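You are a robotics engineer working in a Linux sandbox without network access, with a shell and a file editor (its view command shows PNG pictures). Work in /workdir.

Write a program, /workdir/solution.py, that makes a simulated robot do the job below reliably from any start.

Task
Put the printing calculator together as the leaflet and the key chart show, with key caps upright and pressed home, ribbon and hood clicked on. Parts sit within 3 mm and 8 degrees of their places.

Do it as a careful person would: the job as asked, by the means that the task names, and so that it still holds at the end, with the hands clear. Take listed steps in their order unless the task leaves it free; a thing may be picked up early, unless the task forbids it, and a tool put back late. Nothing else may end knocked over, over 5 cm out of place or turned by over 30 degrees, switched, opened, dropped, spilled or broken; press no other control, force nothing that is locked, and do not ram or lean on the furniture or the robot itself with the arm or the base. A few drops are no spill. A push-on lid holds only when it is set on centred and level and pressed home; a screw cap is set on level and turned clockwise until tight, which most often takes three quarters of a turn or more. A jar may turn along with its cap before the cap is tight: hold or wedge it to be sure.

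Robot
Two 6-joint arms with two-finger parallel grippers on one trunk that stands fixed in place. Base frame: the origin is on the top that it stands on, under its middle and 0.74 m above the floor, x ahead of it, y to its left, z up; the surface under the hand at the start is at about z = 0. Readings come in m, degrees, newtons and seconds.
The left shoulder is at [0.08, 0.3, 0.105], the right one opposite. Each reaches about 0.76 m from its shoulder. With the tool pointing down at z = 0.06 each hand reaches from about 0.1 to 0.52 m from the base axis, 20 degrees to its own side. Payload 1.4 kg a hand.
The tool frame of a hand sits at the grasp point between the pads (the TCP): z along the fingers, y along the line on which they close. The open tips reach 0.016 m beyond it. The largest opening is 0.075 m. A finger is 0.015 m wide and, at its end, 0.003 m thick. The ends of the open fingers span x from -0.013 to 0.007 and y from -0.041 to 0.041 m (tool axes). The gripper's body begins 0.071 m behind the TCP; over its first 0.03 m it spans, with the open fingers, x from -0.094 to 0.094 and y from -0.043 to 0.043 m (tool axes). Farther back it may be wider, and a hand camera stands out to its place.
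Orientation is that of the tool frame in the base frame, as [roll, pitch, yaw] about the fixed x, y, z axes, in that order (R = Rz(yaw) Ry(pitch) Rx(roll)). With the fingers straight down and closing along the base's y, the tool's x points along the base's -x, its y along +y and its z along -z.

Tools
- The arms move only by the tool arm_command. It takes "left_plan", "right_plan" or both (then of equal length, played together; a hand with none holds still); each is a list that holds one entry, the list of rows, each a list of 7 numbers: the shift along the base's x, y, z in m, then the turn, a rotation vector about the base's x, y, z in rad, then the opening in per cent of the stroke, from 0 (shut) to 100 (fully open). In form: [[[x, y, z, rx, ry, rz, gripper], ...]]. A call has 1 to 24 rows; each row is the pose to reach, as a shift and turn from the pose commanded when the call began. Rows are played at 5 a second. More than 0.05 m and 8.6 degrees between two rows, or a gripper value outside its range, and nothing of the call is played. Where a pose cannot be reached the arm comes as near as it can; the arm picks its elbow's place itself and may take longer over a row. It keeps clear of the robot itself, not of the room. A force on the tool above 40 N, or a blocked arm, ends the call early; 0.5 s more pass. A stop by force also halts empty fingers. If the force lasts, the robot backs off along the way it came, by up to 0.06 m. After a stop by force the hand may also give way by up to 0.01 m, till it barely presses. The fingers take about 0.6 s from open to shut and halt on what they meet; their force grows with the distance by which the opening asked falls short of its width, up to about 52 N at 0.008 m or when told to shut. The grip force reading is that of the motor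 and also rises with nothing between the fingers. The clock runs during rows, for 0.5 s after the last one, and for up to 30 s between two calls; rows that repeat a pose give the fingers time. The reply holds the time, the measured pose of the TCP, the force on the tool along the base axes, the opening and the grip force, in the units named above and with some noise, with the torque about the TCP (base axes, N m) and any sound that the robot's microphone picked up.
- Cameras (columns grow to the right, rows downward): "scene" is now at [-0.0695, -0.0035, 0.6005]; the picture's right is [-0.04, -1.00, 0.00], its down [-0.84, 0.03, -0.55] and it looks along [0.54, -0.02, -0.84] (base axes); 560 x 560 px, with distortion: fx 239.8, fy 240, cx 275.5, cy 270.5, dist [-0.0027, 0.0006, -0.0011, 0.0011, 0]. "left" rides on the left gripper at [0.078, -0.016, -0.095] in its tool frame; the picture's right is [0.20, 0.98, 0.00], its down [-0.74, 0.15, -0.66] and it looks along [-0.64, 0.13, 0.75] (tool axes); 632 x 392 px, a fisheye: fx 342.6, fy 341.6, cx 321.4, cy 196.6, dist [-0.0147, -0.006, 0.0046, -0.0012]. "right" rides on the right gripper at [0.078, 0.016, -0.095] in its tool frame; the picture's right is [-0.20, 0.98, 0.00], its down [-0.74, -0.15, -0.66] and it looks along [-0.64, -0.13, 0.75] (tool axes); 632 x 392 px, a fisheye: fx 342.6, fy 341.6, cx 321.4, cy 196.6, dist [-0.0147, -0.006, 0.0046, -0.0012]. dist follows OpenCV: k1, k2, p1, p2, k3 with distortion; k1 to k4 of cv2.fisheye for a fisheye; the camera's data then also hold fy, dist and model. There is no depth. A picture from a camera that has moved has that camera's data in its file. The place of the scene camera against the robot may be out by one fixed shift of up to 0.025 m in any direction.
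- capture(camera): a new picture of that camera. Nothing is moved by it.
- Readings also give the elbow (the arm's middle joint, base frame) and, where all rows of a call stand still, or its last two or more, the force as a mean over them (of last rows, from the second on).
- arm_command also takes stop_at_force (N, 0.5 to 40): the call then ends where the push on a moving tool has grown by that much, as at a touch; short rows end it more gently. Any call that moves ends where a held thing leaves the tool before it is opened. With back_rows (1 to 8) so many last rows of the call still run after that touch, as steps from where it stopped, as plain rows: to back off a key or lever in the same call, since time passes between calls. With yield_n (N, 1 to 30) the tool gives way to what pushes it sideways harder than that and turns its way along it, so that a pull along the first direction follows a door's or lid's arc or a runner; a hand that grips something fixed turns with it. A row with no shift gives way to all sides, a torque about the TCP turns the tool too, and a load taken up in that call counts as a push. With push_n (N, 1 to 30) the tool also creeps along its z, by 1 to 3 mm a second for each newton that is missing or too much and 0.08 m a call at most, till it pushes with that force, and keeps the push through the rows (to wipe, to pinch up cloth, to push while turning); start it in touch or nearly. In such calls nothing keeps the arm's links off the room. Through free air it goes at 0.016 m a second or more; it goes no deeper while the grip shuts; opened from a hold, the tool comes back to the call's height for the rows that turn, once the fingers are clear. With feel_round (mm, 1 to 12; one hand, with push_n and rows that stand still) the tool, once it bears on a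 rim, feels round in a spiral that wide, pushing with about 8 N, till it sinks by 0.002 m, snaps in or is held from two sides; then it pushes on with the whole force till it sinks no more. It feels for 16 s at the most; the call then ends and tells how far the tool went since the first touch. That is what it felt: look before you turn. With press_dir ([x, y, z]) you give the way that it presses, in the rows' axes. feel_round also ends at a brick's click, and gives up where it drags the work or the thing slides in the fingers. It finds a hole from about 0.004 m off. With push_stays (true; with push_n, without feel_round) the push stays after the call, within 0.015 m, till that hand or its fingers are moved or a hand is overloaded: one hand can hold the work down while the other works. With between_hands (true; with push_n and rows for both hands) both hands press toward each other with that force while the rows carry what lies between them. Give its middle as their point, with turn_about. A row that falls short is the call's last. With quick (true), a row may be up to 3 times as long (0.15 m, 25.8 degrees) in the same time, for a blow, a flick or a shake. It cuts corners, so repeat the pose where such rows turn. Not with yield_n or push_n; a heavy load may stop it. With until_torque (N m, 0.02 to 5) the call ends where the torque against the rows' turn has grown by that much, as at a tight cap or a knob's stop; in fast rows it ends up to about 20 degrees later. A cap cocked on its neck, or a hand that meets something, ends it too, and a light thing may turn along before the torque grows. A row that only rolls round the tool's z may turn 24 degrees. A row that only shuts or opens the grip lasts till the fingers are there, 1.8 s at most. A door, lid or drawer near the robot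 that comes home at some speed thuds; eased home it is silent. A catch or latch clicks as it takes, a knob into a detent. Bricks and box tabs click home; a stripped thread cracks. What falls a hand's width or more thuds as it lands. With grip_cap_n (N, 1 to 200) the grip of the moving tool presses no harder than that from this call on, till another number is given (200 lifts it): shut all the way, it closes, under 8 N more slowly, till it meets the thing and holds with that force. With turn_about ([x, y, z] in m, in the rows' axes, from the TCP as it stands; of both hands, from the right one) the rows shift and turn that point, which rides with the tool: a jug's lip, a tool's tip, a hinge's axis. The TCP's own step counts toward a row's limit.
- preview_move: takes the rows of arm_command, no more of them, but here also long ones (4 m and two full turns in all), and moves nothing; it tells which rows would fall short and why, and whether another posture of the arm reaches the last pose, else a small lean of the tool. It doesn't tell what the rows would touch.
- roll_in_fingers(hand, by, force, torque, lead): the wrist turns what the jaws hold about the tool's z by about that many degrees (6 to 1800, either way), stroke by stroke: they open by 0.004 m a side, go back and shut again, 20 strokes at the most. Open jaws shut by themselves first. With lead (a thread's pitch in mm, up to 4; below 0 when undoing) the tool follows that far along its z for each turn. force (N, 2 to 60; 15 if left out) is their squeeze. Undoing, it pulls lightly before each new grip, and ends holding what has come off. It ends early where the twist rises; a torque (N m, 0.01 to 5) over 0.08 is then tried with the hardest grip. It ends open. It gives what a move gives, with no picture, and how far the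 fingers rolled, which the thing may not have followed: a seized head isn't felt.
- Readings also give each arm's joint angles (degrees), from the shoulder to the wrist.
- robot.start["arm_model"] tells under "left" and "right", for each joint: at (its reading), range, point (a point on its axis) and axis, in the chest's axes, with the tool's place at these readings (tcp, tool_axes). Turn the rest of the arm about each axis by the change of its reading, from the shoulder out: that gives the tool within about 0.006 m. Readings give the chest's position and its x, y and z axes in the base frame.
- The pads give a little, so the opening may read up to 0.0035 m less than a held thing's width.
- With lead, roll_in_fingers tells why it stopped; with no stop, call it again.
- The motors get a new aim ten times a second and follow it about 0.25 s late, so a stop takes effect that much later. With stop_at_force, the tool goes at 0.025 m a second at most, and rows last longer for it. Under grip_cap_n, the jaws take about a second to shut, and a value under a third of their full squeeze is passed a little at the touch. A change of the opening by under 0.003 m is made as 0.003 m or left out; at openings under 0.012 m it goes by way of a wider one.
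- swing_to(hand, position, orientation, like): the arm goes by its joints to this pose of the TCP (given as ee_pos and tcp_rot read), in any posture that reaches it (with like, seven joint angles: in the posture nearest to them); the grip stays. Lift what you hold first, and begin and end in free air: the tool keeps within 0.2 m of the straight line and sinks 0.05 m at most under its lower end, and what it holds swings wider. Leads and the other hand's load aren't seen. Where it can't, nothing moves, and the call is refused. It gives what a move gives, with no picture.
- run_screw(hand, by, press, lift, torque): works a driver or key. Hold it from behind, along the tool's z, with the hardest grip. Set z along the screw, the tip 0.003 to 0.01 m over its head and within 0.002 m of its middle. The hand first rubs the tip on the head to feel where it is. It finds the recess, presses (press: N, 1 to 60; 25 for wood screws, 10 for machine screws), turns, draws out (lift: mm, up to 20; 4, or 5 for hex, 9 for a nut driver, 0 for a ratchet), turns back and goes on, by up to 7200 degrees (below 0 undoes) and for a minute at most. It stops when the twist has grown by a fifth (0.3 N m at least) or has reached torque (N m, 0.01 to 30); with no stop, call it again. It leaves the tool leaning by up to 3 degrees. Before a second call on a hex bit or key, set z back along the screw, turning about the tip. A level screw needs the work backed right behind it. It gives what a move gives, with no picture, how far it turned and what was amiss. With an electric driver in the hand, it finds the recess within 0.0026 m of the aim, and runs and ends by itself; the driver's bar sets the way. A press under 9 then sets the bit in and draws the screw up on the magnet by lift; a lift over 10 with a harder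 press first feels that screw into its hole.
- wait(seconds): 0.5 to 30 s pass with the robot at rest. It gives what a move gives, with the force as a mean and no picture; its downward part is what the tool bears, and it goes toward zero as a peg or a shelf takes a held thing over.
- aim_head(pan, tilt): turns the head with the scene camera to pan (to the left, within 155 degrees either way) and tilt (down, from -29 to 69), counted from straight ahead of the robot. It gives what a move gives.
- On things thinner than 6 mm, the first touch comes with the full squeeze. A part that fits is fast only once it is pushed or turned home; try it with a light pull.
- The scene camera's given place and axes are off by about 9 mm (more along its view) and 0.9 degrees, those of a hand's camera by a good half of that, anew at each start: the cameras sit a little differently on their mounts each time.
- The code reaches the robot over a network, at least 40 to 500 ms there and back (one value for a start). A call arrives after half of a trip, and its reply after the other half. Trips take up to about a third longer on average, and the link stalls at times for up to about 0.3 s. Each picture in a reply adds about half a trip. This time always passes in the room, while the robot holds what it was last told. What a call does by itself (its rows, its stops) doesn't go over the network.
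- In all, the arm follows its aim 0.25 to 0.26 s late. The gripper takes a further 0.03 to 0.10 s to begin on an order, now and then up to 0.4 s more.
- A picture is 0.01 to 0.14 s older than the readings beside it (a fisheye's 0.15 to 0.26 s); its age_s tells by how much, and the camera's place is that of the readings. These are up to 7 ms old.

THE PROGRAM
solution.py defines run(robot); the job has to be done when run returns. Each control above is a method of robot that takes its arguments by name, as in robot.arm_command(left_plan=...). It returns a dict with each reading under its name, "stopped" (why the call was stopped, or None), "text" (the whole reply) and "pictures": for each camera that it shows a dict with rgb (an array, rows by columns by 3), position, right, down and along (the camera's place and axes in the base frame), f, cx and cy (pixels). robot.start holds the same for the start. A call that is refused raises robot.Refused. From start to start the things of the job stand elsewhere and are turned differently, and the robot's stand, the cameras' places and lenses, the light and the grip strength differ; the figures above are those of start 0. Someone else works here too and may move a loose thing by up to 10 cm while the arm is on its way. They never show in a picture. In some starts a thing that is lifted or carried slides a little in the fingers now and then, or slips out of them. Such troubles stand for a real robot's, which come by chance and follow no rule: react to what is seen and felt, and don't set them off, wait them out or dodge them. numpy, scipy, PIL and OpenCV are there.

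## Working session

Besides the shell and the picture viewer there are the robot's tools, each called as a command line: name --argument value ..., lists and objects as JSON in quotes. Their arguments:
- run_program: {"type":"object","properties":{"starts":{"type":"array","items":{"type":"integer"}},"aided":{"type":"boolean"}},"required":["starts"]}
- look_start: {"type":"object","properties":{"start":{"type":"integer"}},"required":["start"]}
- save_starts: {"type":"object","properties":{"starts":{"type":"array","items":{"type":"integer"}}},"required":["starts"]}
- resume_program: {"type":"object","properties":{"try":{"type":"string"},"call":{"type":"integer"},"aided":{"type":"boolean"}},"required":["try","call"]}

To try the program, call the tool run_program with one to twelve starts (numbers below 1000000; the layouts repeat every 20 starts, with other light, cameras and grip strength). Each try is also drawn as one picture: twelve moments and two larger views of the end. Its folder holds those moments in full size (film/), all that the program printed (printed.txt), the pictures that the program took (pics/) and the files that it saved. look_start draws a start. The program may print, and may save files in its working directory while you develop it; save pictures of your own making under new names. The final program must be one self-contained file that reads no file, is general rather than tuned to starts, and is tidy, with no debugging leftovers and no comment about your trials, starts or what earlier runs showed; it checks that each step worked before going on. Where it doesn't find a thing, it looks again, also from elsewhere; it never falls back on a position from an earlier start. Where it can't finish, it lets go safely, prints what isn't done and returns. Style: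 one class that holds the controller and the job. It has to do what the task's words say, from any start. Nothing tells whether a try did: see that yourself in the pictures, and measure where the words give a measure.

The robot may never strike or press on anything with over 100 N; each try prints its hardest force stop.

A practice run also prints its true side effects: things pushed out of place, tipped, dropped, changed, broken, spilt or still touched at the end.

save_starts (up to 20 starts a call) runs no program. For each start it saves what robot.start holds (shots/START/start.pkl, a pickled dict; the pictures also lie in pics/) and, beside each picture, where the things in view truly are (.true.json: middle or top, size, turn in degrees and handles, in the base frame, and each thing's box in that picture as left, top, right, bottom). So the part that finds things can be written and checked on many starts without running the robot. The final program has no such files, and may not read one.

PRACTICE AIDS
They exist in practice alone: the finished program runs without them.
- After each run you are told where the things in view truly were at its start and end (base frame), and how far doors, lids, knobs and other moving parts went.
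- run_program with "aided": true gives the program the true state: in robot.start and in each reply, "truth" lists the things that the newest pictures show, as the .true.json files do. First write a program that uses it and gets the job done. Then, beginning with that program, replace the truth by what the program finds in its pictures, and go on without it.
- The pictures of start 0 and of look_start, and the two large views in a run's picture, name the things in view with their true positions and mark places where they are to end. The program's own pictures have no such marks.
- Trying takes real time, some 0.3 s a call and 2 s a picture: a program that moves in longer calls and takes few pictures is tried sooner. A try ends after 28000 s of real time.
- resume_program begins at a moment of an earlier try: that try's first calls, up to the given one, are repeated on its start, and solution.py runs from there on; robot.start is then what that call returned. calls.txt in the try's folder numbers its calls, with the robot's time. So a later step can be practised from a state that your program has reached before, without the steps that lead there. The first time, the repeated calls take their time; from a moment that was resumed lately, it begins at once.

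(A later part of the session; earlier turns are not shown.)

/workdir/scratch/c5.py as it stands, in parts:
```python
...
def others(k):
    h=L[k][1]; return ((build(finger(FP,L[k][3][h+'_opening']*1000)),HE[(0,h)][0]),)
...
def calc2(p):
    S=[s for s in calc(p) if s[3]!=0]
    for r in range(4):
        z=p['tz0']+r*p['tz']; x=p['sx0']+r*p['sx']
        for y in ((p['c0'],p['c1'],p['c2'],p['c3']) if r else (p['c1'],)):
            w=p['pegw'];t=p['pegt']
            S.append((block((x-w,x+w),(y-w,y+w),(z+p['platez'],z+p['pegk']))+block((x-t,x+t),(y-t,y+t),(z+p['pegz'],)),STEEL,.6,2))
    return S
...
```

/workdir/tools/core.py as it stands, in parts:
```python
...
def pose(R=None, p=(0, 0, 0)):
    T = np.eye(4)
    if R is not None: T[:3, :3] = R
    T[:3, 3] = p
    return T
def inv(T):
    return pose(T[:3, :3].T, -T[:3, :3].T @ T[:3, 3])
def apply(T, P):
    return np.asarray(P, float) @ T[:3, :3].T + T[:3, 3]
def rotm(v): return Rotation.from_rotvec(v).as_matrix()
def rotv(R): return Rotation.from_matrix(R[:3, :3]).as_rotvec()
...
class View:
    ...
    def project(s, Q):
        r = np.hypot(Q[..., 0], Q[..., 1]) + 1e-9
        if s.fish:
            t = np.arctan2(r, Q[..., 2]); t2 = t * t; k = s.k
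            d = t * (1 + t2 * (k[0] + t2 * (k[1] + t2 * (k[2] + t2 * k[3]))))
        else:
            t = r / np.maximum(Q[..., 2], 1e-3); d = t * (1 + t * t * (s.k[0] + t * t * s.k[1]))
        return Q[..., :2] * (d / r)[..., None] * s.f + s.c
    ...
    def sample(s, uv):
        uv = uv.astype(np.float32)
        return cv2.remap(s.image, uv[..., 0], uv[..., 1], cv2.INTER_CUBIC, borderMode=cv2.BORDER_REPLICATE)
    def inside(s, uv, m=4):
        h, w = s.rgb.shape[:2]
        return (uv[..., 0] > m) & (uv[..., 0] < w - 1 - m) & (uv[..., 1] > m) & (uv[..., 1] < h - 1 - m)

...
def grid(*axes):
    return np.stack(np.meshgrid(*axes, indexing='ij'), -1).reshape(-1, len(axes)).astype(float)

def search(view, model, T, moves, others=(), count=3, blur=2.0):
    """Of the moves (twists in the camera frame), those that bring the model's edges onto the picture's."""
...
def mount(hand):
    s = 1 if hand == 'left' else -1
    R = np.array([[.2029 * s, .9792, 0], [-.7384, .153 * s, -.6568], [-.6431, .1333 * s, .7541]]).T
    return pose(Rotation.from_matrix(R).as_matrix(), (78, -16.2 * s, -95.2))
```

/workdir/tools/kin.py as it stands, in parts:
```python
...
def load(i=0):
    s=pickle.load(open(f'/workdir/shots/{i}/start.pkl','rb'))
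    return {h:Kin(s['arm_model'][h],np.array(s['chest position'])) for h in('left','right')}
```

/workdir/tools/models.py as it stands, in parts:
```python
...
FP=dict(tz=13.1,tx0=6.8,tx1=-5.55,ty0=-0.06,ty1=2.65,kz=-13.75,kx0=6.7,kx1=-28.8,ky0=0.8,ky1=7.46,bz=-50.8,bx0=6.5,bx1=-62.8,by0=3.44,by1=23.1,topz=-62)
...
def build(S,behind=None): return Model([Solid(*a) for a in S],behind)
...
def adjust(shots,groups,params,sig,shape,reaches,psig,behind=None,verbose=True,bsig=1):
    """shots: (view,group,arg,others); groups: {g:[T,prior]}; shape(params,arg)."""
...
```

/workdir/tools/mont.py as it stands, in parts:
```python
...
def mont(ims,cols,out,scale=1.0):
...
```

View /workdir/scratch/z.png

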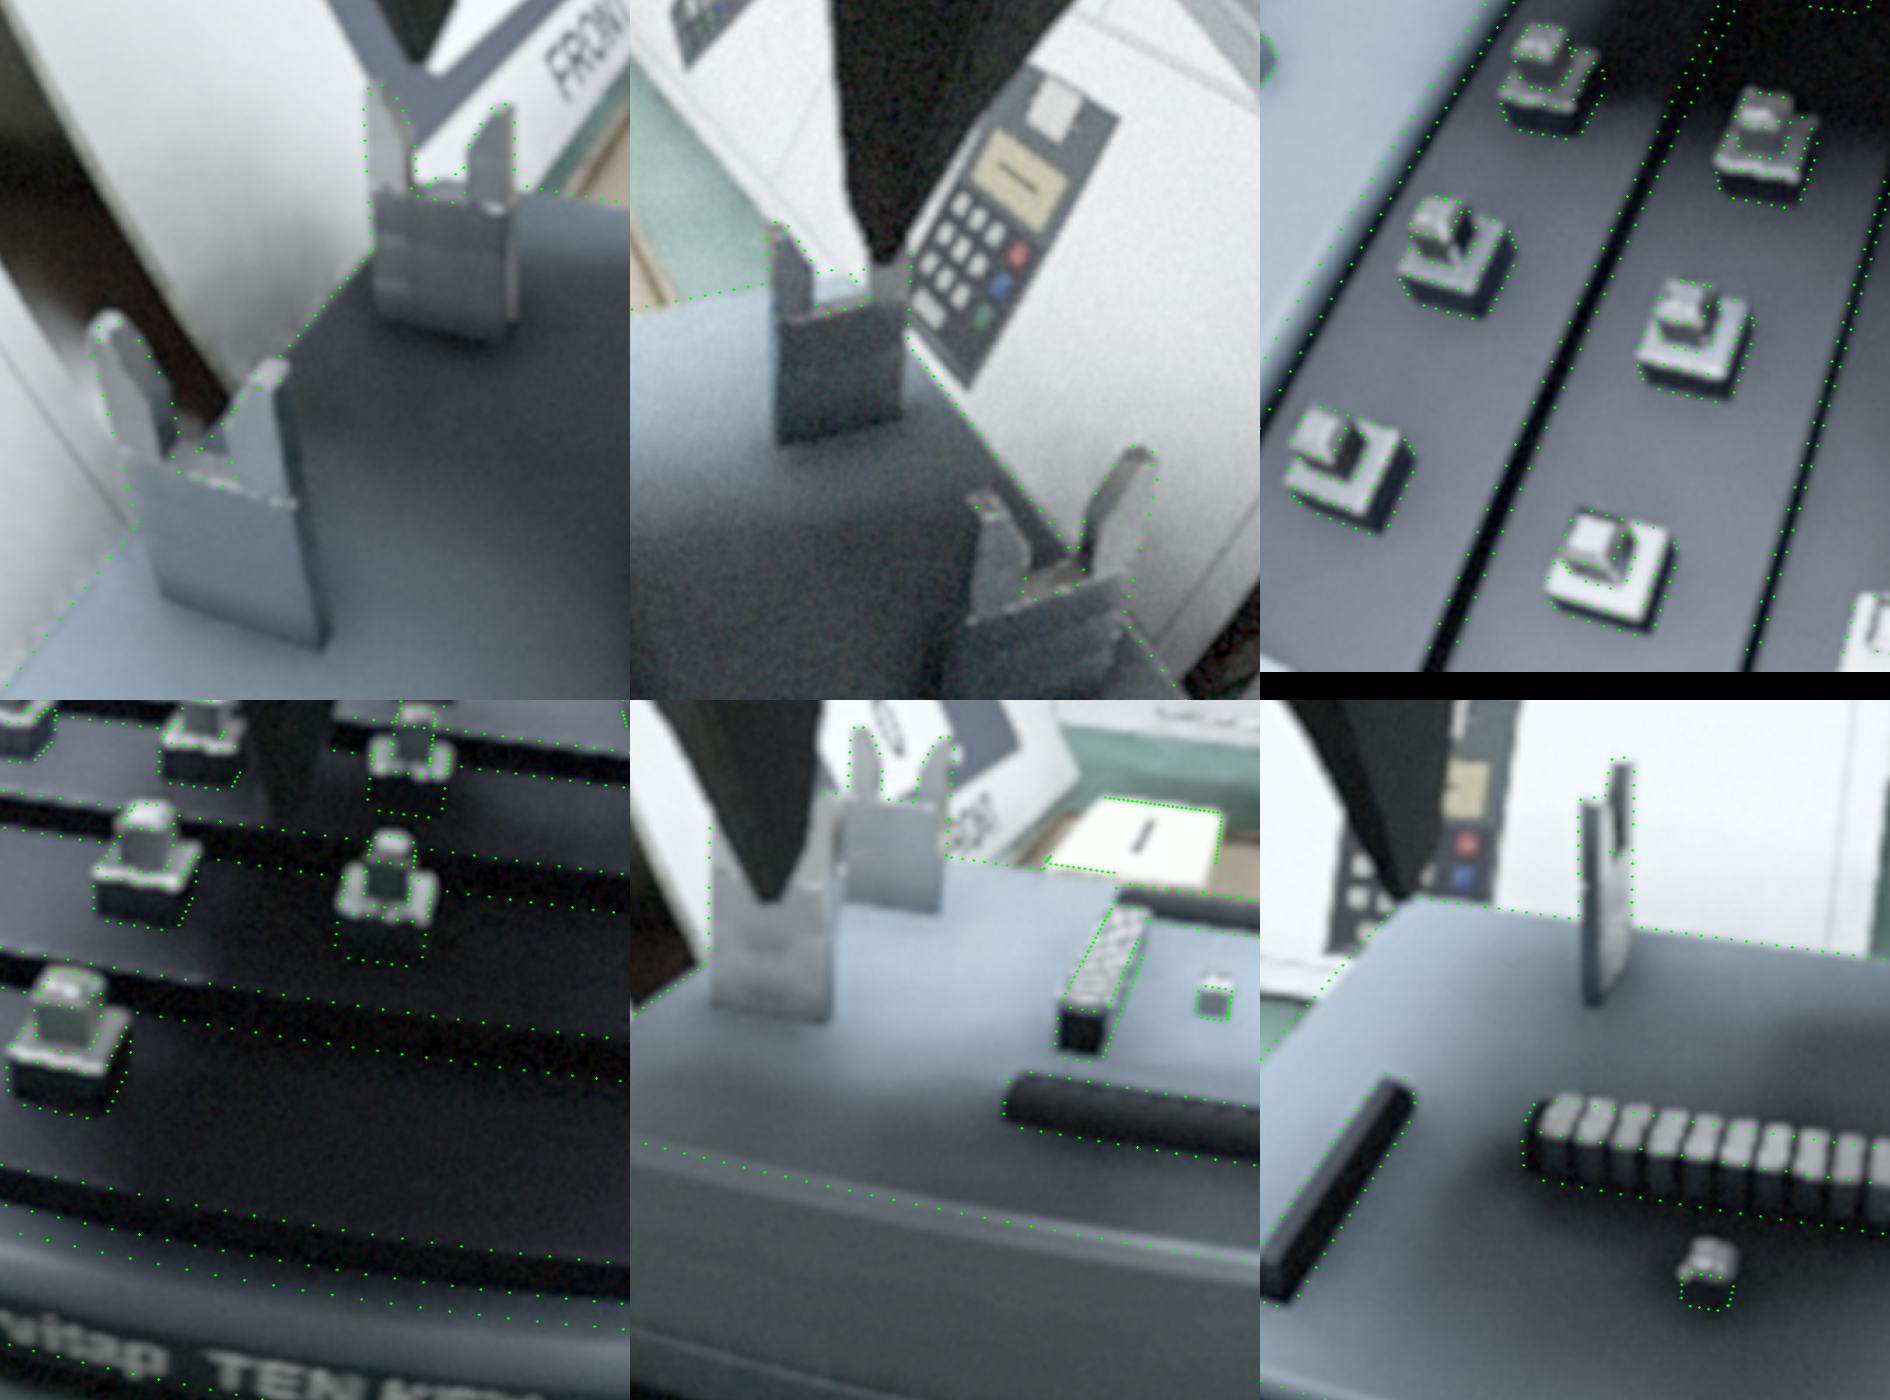

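```bash
cd /workdir && cat > scratch/k3.py <<'EOF'
import sys,time; sys.path.insert(0,'tools')
from models import *; import kin
np.set_printoptions(suppress=True,linewidth=160,precision=2)
L=pickle.load(open('runs/005_start0/log.pkl','rb'))['pics']
FPp,HE=pickle.load(open('scratch/FP.pkl','rb')); P,G=pickle.load(open('scratch/CP4.pkl','rb')); K=kin.load(0)
for h in('left','right'):
  for mode in ('q','q base','q he','q base he','q base he sag'):
    A=[];B=[];pri=None
    for k,(T,_) in G.items():
        if L[k][1]!=h: continue
        q=np.radians(np.array(L[k][3][h+'_joint angles'])[[0,1,3,4,5,6]])
        tool=View(L[k][2]).read@inv(mount(h)); seen=inv(T)@HE[(0,h)][0]
        e=np.r_[seen[:3,3]-tool[:3,3],rotv(seen@inv(tool))]
        p,R,J=K[h].fk(q); J=J.copy(); Jz=J[2].copy(); J[:3]*=1000
        cols=[J]; pri=[.03]*6
        if 'base' in mode:
            r=p*1000-[60,300 if h=='left' else -300,0]
            Bm=np.eye(6); Bm[:3,3:]=np.cross(np.eye(3),r).T; cols.append(Bm); pri+=[3]*3+[.01]*3
        if 'he' in mode: cols.append(np.kron(np.eye(2),R)); pri+=[2]*3+[.01]*3
        if 'sag' in mode: cols.append(J[:,1:4]*Jz[1:4]); pri+=[.1]*3
        A.append(np.hstack(cols)); B.append(e)
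    w=np.tile(1/np.r_[[.6]*3,[.003]*3],len(A)); A=np.vstack(A)*w[:,None]; B=np.concatenate(B)*w
    x=np.linalg.solve(A.T@A+np.diag(1/np.array(pri)**2),A.T@B); r=((B-A@x)/w).reshape(-1,6)*[1,1,1,57.3,57.3,57.3]
    print(h,mode,'rms',np.sqrt((r**2).mean(0)),'\n    x',x*np.where(np.array(pri)<1,57.3,1))
EOF
python scratch/k3.py
```

```text
left q rms [1.   0.82 0.67 0.16 0.24 0.14] 
    x [ 0.64  0.16  0.31 -0.18  2.25 -0.15]
left q base rms [0.86 0.63 0.51 0.13 0.24 0.09] 
    x [ 0.5  -0.08  0.67 -0.08  1.64 -0.1   3.37  0.03 -1.17  0.32 -0.59 -0.06]
left q he rms [0.83 0.75 0.63 0.15 0.18 0.14] 
    x [ 0.6   0.17  0.34 -0.09  2.31 -0.16 -0.91 -0.47 -0.03  0.1  -0.19  0.05]
left q base he rms [0.66 0.6  0.45 0.13 0.16 0.09] 
    x [ 0.33 -0.3   0.52  0.17  1.73 -0.24  1.99 -0.55 -2.12  0.52 -0.38 -0.04 -0.87 -0.34 -0.71  0.19 -0.23  0.05]
left q base he sag rms [0.45 0.48 0.35 0.08 0.12 0.09] 
    x [ 0.44 -0.83  0.95  0.24  1.65 -0.15  3.15 -0.12 -1.78  0.57 -0.4  -0.05 -0.38 -0.15  0.56  0.09 -0.21  0.03 -0.97  1.79 -5.47]
right q rms [2.07 2.37 1.48 0.18 0.37 0.27] 
    x [-0.77  2.02 -1.91  2.88  1.43 -0.49]
right q base rms [1.13 0.71 0.45 0.11 0.18 0.12] 
    x [ 0.29 -0.1   0.54  2.66  1.06  0.61 14.65 -0.27 -2.51 -0.32 -0.4   0.03]
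right q he rms [1.67 2.25 1.46 0.21 0.22 0.18] 
    x [-0.73  1.87 -1.58  2.79  1.72 -0.4  -1.78  0.55 -0.18 -0.48 -0.09 -0.08]
right q base he rms [0.9  0.73 0.41 0.11 0.15 0.11] 
    x [ 0.18 -0.31  0.44  2.88  1.13  0.45 13.71  0.28 -4.51 -0.46 -0.25  0.02 -1.06  0.17 -1.47 -0.13 -0.15  0.04]
right q base he sag rms [0.72 0.68 0.31 0.08 0.09 0.11] 
    x [ 0.27 -1.07  1.08  2.96  1.05  0.53 15.02  0.27 -4.75 -0.5  -0.27  0.03 -0.7  -0.   -0.64 -0.05 -0.13  0.06 -1.36  2.17 -5.04]
```

```bash
cd /workdir && cat > scratch/c6.py <<'EOF'
exec(open('scratch/c5.py').read().split("for k in 'il iw")[0])
import core,models
P,G=pickle.load(open('scratch/CP4.pkl','rb'))
for gam in (1,1.6,2.2):
    def resp(view,uv,n,want,reach):
        s=np.arange(-reach-1.5,reach+1.6,.5)
        line=uv[:,None]+n[:,None]*s[:,None]; t=n[:,None,::-1]*[1,-1]
        prof=(view.sample(line-t*1.2)+view.sample(line)+view.sample(line+t*1.2))/3
        g=prof[:,4:]-prof[:,:-4]
        level=(prof[:,4:]+prof[:,:-4]).mean(2)/2+14
        lev=np.maximum(level-14,1)/255
        level=gam*lev**(1-1/gam)*(lev**(1/gam)*255+14)
        r=np.where(want.any(1)[:,None],(g*want[:,None]).sum(2),np.linalg.norm(g,axis=2))/1.732
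        return s[2:-2],r,level,g.mean(2)
    core.edge_response=resp
    groups={k:[T,T] for k,(T,_) in G.items()}
    shots=[(View(L[k][2]),k,0,others(k)) for k in G]
    for v,*_ in shots: v.image=cv2.GaussianBlur(255*(v.rgb.astype(np.float32)/255)**gam,(0,0),.6)
    print(gam); adjust(shots,groups,P,{k:1.5 for k in P},world,(3,3),(3,3,3,.02,.02,.02),bsig=1)
EOF
time python scratch/c6.py
```

```text
1
reach 3 inl 0.732 bias 0.316
reach 3 inl 0.732 bias 0.322
w=81.44(0.04) back=127.89(0.11) front=-123.99(0.09) deckx=4.61(0.07) deck=49.91(0.06) cheek=76.35(0.04) cheekz0=26.00(0.09) cheekz1=48.34(0.07) tx0=-120.42(0.04) tx=30.85(0.02) tz0=25.98(0.07) tz=6.06(0.02) sx0=-105.00(0.04) sx=30.98(0.02) c0=52.03(0.04) c1=21.00(0.03) c2=-10.00(0.03) c3=-49.99(0.04) plate=5.40(0.01) platez=6.42(0.03) pegw=2.77(0.01) pegz=13.80(0.11) rx0=16.81(0.09) rx1=61.06(0.15) ry=53.44(0.03) rw=2.78(0.03) rz=5.31(0.12) rtop=7.41(0.07) dx0=51.13(0.08) dx1=58.81(0.14) dy=29.77(0.06) dz=8.87(0.07) px=35.04(0.10) pw=2.96(0.05) pz=6.10(0.14) fx=107.05(0.09) fw=10.93(0.08) fy=32.56(0.04) ft=1.83(0.05) fz=23.93(0.18) ftop=38.88(0.13) fslot=4.63(0.12) fmouth=8.32(0.23) fknee=32.13(0.49) lip=20.02(0.11) pegk=12.57(0.04) pegt=1.90(0.09) il=55.18(0.32) iw=21.55(0.13) ih=14.42(0.15) hl=119.89(0.14) hw=51.95(0.07) hh=23.66(0.08) zl=50.20(0.30) cw=16.65(0.04) ch=12.06(0.05)
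1.6
reach 3 inl 0.723 bias 0.066
reach 3 inl 0.722 bias 0.066
w=81.47(0.04) back=127.78(0.11) front=-123.74(0.10) deckx=4.64(0.07) deck=49.89(0.06) cheek=76.33(0.04) cheekz0=26.10(0.09) cheekz1=48.37(0.07) tx0=-120.32(0.04) tx=30.82(0.02) tz0=25.89(0.07) tz=6.06(0.02) sx0=-104.98(0.05) sx=30.97(0.02) c0=52.01(0.04) c1=20.98(0.03) c2=-9.99(0.03) c3=-49.99(0.04) plate=5.39(0.01) platez=6.49(0.03) pegw=2.76(0.01) pegz=13.84(0.11) rx0=16.71(0.09) rx1=61.08(0.16) ry=53.43(0.03) rw=2.86(0.03) rz=5.08(0.12) rtop=7.47(0.07) dx0=51.15(0.08) dx1=58.83(0.14) dy=29.80(0.06) dz=8.84(0.07) px=35.05(0.10) pw=2.92(0.06) pz=6.32(0.16) fx=106.99(0.09) fw=10.86(0.08) fy=32.56(0.04) ft=1.84(0.05) fz=23.94(0.19) ftop=38.85(0.13) fslot=4.71(0.12) fmouth=8.37(0.24) fknee=32.14(0.50) lip=19.72(0.11) pegk=12.63(0.05) pegt=1.88(0.10) il=55.25(0.32) iw=21.51(0.13) ih=14.61(0.16) hl=120.08(0.14) hw=51.95(0.07) hh=23.53(0.08) zl=50.15(0.31) cw=16.70(0.04) ch=12.13(0.05)
2.2
reach 3 inl 0.706 bias -0.108
reach 3 inl 0.706 bias -0.11
w=81.46(0.04) back=127.76(0.12) front=-122.69(0.11) deckx=4.75(0.07) deck=49.88(0.06) cheek=76.31(0.04) cheekz0=26.37(0.09) cheekz1=48.44(0.07) tx0=-120.28(0.05) tx=30.82(0.02) tz0=25.92(0.08) tz=6.04(0.02) sx0=-104.99(0.05) sx=30.96(0.02) c0=52.00(0.04) c1=20.98(0.03) c2=-9.98(0.03) c3=-49.97(0.04) plate=5.39(0.01) platez=6.51(0.03) pegw=2.75(0.02) pegz=13.87(0.12) rx0=16.64(0.09) rx1=61.08(0.16) ry=53.44(0.03) rw=2.91(0.04) rz=4.96(0.13) rtop=7.55(0.07) dx0=51.12(0.09) dx1=58.83(0.16) dy=29.80(0.07) dz=8.85(0.08) px=35.04(0.11) pw=2.91(0.06) pz=6.44(0.17) fx=106.96(0.10) fw=10.84(0.09) fy=32.57(0.04) ft=1.85(0.05) fz=23.92(0.20) ftop=38.88(0.13) fslot=4.74(0.12) fmouth=8.38(0.24) fknee=32.11(0.53) lip=19.60(0.12) pegk=12.72(0.05) pegt=1.86(0.11) il=55.32(0.33) iw=21.51(0.14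) ih=14.69(0.17) hl=120.13(0.14) hw=51.90(0.07) hh=23.49(0.09) zl=50.07(0.32) cw=16.71(0.04) ch=12.23(0.06)
real	0m9.010s
user	0m10.223s
sys	0m0.204s
```

```bash
cd /workdir && cat > scratch/k4.py <<'EOF'
exec(open('scratch/c5.py').read().split("for k in 'il iw")[0])
import kin; K=kin.load(0)
P,G=pickle.load(open('scratch/CP4.pkl','rb'))
m=build([(np.array(a)+[350,0,0],*b) for a,*b in calc2(P)])
h='left'; T=None
for k in range(50,87):
    v=View(L[k][2]); tool=v.read@inv(mount(h)); o=others(k)
    if T is None:
        T0=HE[(0,h)][0]@inv(pose(rotm(np.radians((2,-1.4,-.5)))@tool[:3,:3],tool[:3,3])); a=np.arange(-16,16.1,2)
        T=max((fit(v,m,T,o,reaches=(8,5,3)) for T in search(v,m,T0,grid(a,a,np.arange(-12,13,6),[0],[0],[-.02,0,.02]),o,blur=2.5,count=4)),key=lambda r:r[1])[0]; t0=tool
    T,g,d=fit(v,m,T,o,reaches=(8,3,3)); seen=inv(T)@HE[(0,h)][0]
    print(k,round(g,2),tool[:3,3]-t0[:3,3],np.degrees(rotv(tool@inv(t0))),'| true-read',seen[:3,3]-tool[:3,3],np.degrees(rotv(seen@inv(tool))),np.array(L[k][3][h+'_joint angles'])[[0,1,3,4,5,6]])
EOF
python scratch/k4.py
```

```text
50 0.69 [0. 0. 0.] [0. 0. 0.] | true-read [ 2.43  3.22 -2.73] [ 1.84 -1.63 -0.42] [50.8 24.  84.7 65.1 98.  50. ]
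51 0.69 [ 0.07 -0.16 -0.33] [ 0.03  0.02 -0.  ] | true-read [ 2.4   3.15 -2.64] [ 1.87 -1.67 -0.41] [50.9 24.1 84.6 65.1 98.  50. ]
52 0.68 [ 1.69 -1.35  0.19] [-0.14 -0.14  0.03] | true-read [ 2.04  2.94 -2.55] [ 1.82 -1.55 -0.46] [50.8 24.3 84.2 65.1 98.  50. ]
53 0.67 [ 2.07 -1.6  -0.12] [-0.13 -0.13  0.05] | true-read [ 1.85  2.87 -2.47] [ 1.86 -1.6  -0.47] [50.8 24.4 84.1 65.1 98.  50. ]
54 0.68 [ 2.08 -1.61 -0.11] [-0.14 -0.14  0.05] | true-read [ 1.88  2.88 -2.49] [ 1.84 -1.6  -0.48] [50.8 24.4 84.1 65.1 98.  50. ]
55 0.68 [ 3.24 -1.76  1.15] [-0.31 -0.27  0.1 ] | true-read [ 1.54  2.24 -2.75] [ 1.83 -1.6  -0.56] [50.6 24.4 83.8 65.1 98.  49.9]
56 0.68 [ 3.98 -2.37  0.8 ] [-0.33 -0.3   0.11] | true-read [ 1.27  2.24 -2.59] [ 1.88 -1.59 -0.55] [50.6 24.5 83.7 65.1 98.  49.9]
57 0.68 [ 3.99 -2.37  0.81] [-0.33 -0.3   0.11] | true-read [ 1.31  2.26 -2.57] [ 1.87 -1.58 -0.55] [50.6 24.5 83.7 65.1 98.  49.9]
58 0.68 [ 3.42 -2.7   0.91] [-0.33 -0.31  0.03] | true-read [ 1.9   2.59 -2.68] [ 1.87 -1.57 -0.47] [50.7 24.5 83.7 65.1 98.  50. ]
59 0.69 [ 3.42 -2.7   0.91] [-0.33 -0.31  0.03] | true-read [ 1.91  2.59 -2.69] [ 1.86 -1.57 -0.47] [50.7 24.5 83.7 65.1 98.  50. ]
60 0.69 [ 3.28 -2.55  0.98] [-0.29 -0.28  0.03] | true-read [ 1.92  2.61 -2.78] [ 1.87 -1.56 -0.46] [50.7 24.5 83.7 65.1 98.  50. ]
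61 0.69 [ 2.58 -3.12  1.06] [-0.32 -0.28  0.02] | true-read [ 2.56  3.13 -2.88] [ 1.89 -1.58 -0.37] [50.8 24.5 83.7 65.1 98.  50.1]
62 0.68 [ 2.02 -2.4   0.22] [-0.16 -0.16  0.01] | true-read [ 2.51  3.17 -2.89] [ 1.83 -1.6  -0.39] [50.9 24.5 83.9 65.1 98.  50.1]
63 0.67 [ 1.2  -1.46 -0.9 ] [ 0.03  0.   -0.  ] | true-read [ 2.48  3.19 -2.85] [ 1.87 -1.56 -0.38] [50.9 24.5 84.2 65.1 98.  50.1]
64 0.67 [ 1.2  -1.46 -0.9 ] [ 0.03  0.   -0.  ] | true-read [ 2.44  3.21 -2.87] [ 1.87 -1.58 -0.39] [50.9 24.5 84.2 65.1 98.  50.1]
65 0.69 [ 0.74 -0.39 -1.72] [0.16 0.1  0.05] | true-read [ 2.17  3.02 -2.94] [ 1.9  -1.59 -0.41] [50.8 24.4 84.5 65.  98.  50.1]
66 0.7 [ 1.05  0.19 -1.4 ] [0.14 0.08 0.12] | true-read [ 1.75  2.64 -2.95] [ 1.87 -1.54 -0.49] [50.7 24.3 84.6 65.  98.  50. ]
67 0.7 [ 1.05  0.19 -1.4 ] [0.14 0.08 0.12] | true-read [ 1.75  2.69 -2.96] [ 1.86 -1.55 -0.5 ] [50.7 24.3 84.6 65.  98.  50. ]
68 0.69 [ 0.96  1.72 -1.08] [0.15 0.08 0.13] | true-read [ 1.16  2.25 -2.93] [ 1.88 -1.59 -0.56] [50.6 24.  84.9 65.  98.  50. ]
69 0.68 [ 0.84  1.05 -1.11] [0.08 0.02 0.08] | true-read [ 1.53  2.61 -2.91] [ 1.85 -1.61 -0.52] [50.7 24.  84.9 64.9 98.  50. ]
70 0.68 [ 0.76  1.02 -1.01] [0.08 0.02 0.07] | true-read [ 1.65  2.65 -2.99] [ 1.85 -1.6  -0.51] [50.7 24.  84.9 64.9 98.  50. ]
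71 0.7 [ 0.5   0.61 -0.98] [0.06 0.   0.01] | true-read [ 2.01  2.92 -2.81] [ 1.82 -1.6  -0.47] [50.8 24.  84.8 64.9 98.  50. ]
72 0.7 [ 0.94  0.49 -0.83] [ 0.02 -0.04  0.04] | true-read [ 1.75  2.76 -2.66] [ 1.84 -1.57 -0.47] [50.7 24.  84.8 64.9 98.  50. ]
73 0.68 [ 1.2  -0.47  0.1 ] [-0.15 -0.15  0.03] | true-read [ 2.06  2.96 -2.72] [ 1.83 -1.65 -0.44] [50.8 24.1 84.6 64.9 98.  50. ]
74 0.69 [ 1.24 -0.73  0.24] [-0.18 -0.17  0.01] | true-read [ 2.19  3.03 -2.73] [ 1.83 -1.58 -0.42] [50.8 24.1 84.5 64.9 98.  50. ]
75 0.69 [ 1.64 -1.55  1.83] [-0.31 -0.31 -0.01] | true-read [ 2.36  3.15 -2.77] [ 1.82 -1.55 -0.39] [50.8 24.  84.2 65.1 98.  50. ]
76 0.67 [ 1.36 -1.26  1.95] [-0.24 -0.25 -0.02] | true-read [ 2.34  3.07 -2.81] [ 1.86 -1.64 -0.36] [50.8 24.1 84.2 65.2 98.  50. ]
77 0.68 [ 1.32 -1.48  3.1 ] [-0.32 -0.3  -0.02] | true-read [ 2.64  2.99 -3.1 ] [ 1.89 -1.61 -0.37] [50.9 24.1 83.9 65.3 98.  50. ]
78 0.69 [ 0.73 -1.64  3.42] [-0.24 -0.23  0.  ] | true-read [ 3.01  3.37 -2.79] [ 1.9  -1.59 -0.4 ] [50.9 24.1 83.8 65.6 98.  50.2]
79 0.69 [ 0.83 -1.54  3.52] [-0.25 -0.24  0.  ] | true-read [ 2.76  3.12 -2.9 ] [ 1.84 -1.63 -0.37] [50.9 24.1 83.8 65.6 98.  50.1]
80 0.67 [ 1.78 -1.93  4.48] [-0.29 -0.28  0.05] | true-read [ 1.98  3.21 -2.78] [ 1.85 -1.65 -0.4 ] [50.8 24.1 83.5 65.7 98.  50.1]
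81 0.69 [ 1.59 -1.97  4.48] [-0.3  -0.29  0.03] | true-read [ 2.18  3.23 -2.81] [ 1.86 -1.64 -0.38] [50.9 24.1 83.5 65.7 98.  50.1]
82 0.68 [ 1.59 -1.96  4.48] [-0.29 -0.28  0.03] | true-read [ 2.17  3.21 -2.81] [ 1.86 -1.62 -0.39] [50.9 24.1 83.5 65.7 98.  50.1]
83 0.69 [ 1.63 -2.22  4.32] [-0.32 -0.31  0.02] | true-read [ 2.23  3.32 -2.74] [ 1.87 -1.62 -0.37] [50.9 24.1 83.6 65.7 98.  50.1]
84 0.69 [ 1.52 -2.21  3.72] [-0.32 -0.31  0.03] | true-read [ 2.35  3.26 -2.75] [ 1.83 -1.64 -0.4 ] [50.9 24.1 83.7 65.5 98.  50.1]
85 0.71 [ 1.52 -2.2   3.62] [-0.32 -0.31  0.03] | true-read [ 2.33  3.26 -2.69] [ 1.84 -1.63 -0.4 ] [50.9 24.1 83.7 65.5 98.  50.1]
86 0.68 [ 1.   -1.57  1.8 ] [-0.23 -0.22  0.03] | true-read [ 2.46  3.11 -2.68] [ 1.86 -1.59 -0.39] [50.9 24.1 84.1 65.2 98.  50.1]
```

```bash
cd /workdir && df -h . | tail -1; ls runs/006_start0 runs/006_start0/pics | head -30; du -sh runs/*; head -12 runs/006_start0/calls.txt; cat runs/006_start0/pics/$(ls runs/006_start0/pics | grep json | sed -n 5p); python - <<'EOF'
import pickle
L=pickle.load(open('runs/006_start0/log.pkl','rb'))['log']
print(L[3][1]['text']); print(L[3][1].keys())
EOF
```

```text
/dev/vda        252G  1.7G   80G   3% /
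runs/006_start0:
calls.txt
film
film.png
log.pkl
pics
printed.txt
solution.py

runs/006_start0/pics:
000_left.json
000_left.png
000_right.json
000_right.png
000_scene.json
000_scene.png
003_left.json
003_left.png
006_left.json
006_left.png
008_left.json
008_left.png
010_left.json
010_left.png
013_left.json
013_left.png
015_left.json
015_left.png
017_left.json
017_left.png
1.3M	runs/002_start7
21M	runs/003_start0
11M	runs/004_start0
97M	runs/005_start0
25M	runs/006_start0
1 2.2 s arm_command
2 3.9 s arm_command
3 4.0 s capture
4 6.0 s arm_command
5 6.0 s capture
6 8.0 s arm_command
7 8.1 s capture
8 10.0 s arm_command
9 10.1 s capture
10 12.1 s arm_command
11 12.1 s capture
12 14.3 s arm_command
{"position": [0.283, 0.2317, 0.2042], "right": [-0.1646, 0.9791, -0.1195], "down": [0.2303, 0.156, 0.9606], "along": [0.9591, 0.1306, -0.2511], "f": 342.6, "cx": 321.4, "cy": 196.6, "fy": 341.6, "dist": [-0.0147, -0.006, 0.0046, -0.0012], "model": "fisheye", "age_s": 0.226}clock: 6.0
left_ee_pos: [0.4002, 0.2488, 0.1704]
left_tcp_rot: [-179.8, 34.9, -180.0]
left_ft_force: [0.0, 0.3, 0.0]
left_mean force: [-0.04, 0.21, -0.03]
left_torque: [-0.02, 0.0, -0.04]
left_opening: 0.0561
left_grasp_force: 0.0
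left_joint angles: [10.2, -5.9, 0.0, 103.9, 47.5, 95.6, 8.4]
left_elbow: [0.053, 0.3011, 0.3681]
right_ee_pos: [0.3992, -0.2967, 0.117]
right_tcp_rot: [179.8, -1.6, 180.0]
right_ft_force: [-0.1, -0.6, -0.5]
right_mean force: [0.07, -0.13, 0.08]
right_torque: [-0.02, 0.0, 0.0]
right_opening: 0.075
right_grasp_force: 0.0
right_joint angles: [0.4, 26.6, 0.0, 73.8, 81.2, 89.8, 0.4]
right_elbow: [0.1979, -0.2991, 0.3408]
left joints allow a turn about the tool's z of: [130.0, -110.0]
chest position: [0.0001, 0.0001, 0.105]
chest axes: [[1.0, 0.0, 0.0], [0.0, 1.0, 0.0], [0.0, 0.0, 1.0]]
head pan, tilt: [-2.2, 57.0]
dict_keys(['stopped', 'text', 'clock', 'left_ee_pos', 'left_tcp_rot', 'left_ft_force', 'left_mean force', 'left_torque', 'left_opening', 'left_grasp_force', 'left_joint angles', 'left_elbow', 'right_ee_pos', 'right_tcp_rot', 'right_ft_force', 'right_mean force', 'right_torque', 'right_opening', 'right_grasp_force', 'right_joint angles', 'right_elbow', "left joints allow a turn about the tool's z of", 'chest position', 'chest axes', 'head pan, tilt'])
```

```bash
cd /workdir && cat > scratch/r1.py <<'EOF'
exec(open('scratch/c5.py').read().split("for k in 'il iw")[0])
P,G=pickle.load(open('scratch/CP4.pkl','rb'))
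# faces of hood and ribbon, rectified
ims=[]
def rect(k,c,half,z,s=6):
    v=View(L[k][2]); T=G[k][0]
    x,y=np.meshgrid(np.arange(half[0],-half[0],-1/s),np.arange(half[1],-half[1],-1/s),indexing='ij')
    uv=v.project(apply(T,np.stack([x+c[0],y+c[1],x*0+z],-1)))
    return (255*(np.clip(cv2.remap(v.rgb,uv[...,0].astype('f'),uv[...,1].astype('f'),cv2.INTER_CUBIC),0,255)/255.)**.7).astype(np.uint8)[:,:,::-1].copy()
for k in (36,38,46,14): ims.append(rect(k,(423,-230),(35,70),28))
for k in (33,45): ims.append(rect(k,(340,-285),(35,70),19))
mont(ims,2,'scratch/z1.png')
# boards: rectify onto candidate planes and compare two views
def board(k,x0,lean,s=1.5):
    v=View(L[k][2]); T=G[k][0]
    u,y=np.meshgrid(np.arange(260,-20,-1/s),np.arange(350,-350,-1/s),indexing='ij')
    uv=v.project(apply(T,np.stack([x0+u*np.sin(lean),y,u*np.cos(lean)],-1)))
    im=cv2.remap(v.image,uv[...,0].astype('f'),uv[...,1].astype('f'),cv2.INTER_LINEAR); return im,v.inside(uv)
best=[]
for x0 in range(470,505,2):
    for lean in range(20,56,2):
        r=[board(k,x0,np.radians(lean),.5) for k in (9,12,36,39,38,11)]
        g=[(lambda a:a-cv2.GaussianBlur(a,(0,0),3))(np.log(i.mean(2)+10))*(cv2.erode((m&(i.mean(2)>70)).astype('u1'),np.ones((3,3)))) for i,m in r]
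        best.append((float((sum(g)**2).sum()/sum((a**2).sum() for a in g)),x0,lean))
print(sorted(best)[-5:]); _,x0,lean=max(best)
mont([np.clip(board(k,x0,np.radians(lean))[0],0,255).astype('u1')[:,:,::-1] for k in (12,39)],1,'scratch/z.png')
EOF
python scratch/r1.py
```

```text
[(3.213144302368164, 488, 28), (3.2131710052490234, 486, 30), (3.224956750869751, 480, 30), (3.239274263381958, 484, 30), (3.2426743507385254, 480, 32)]
```

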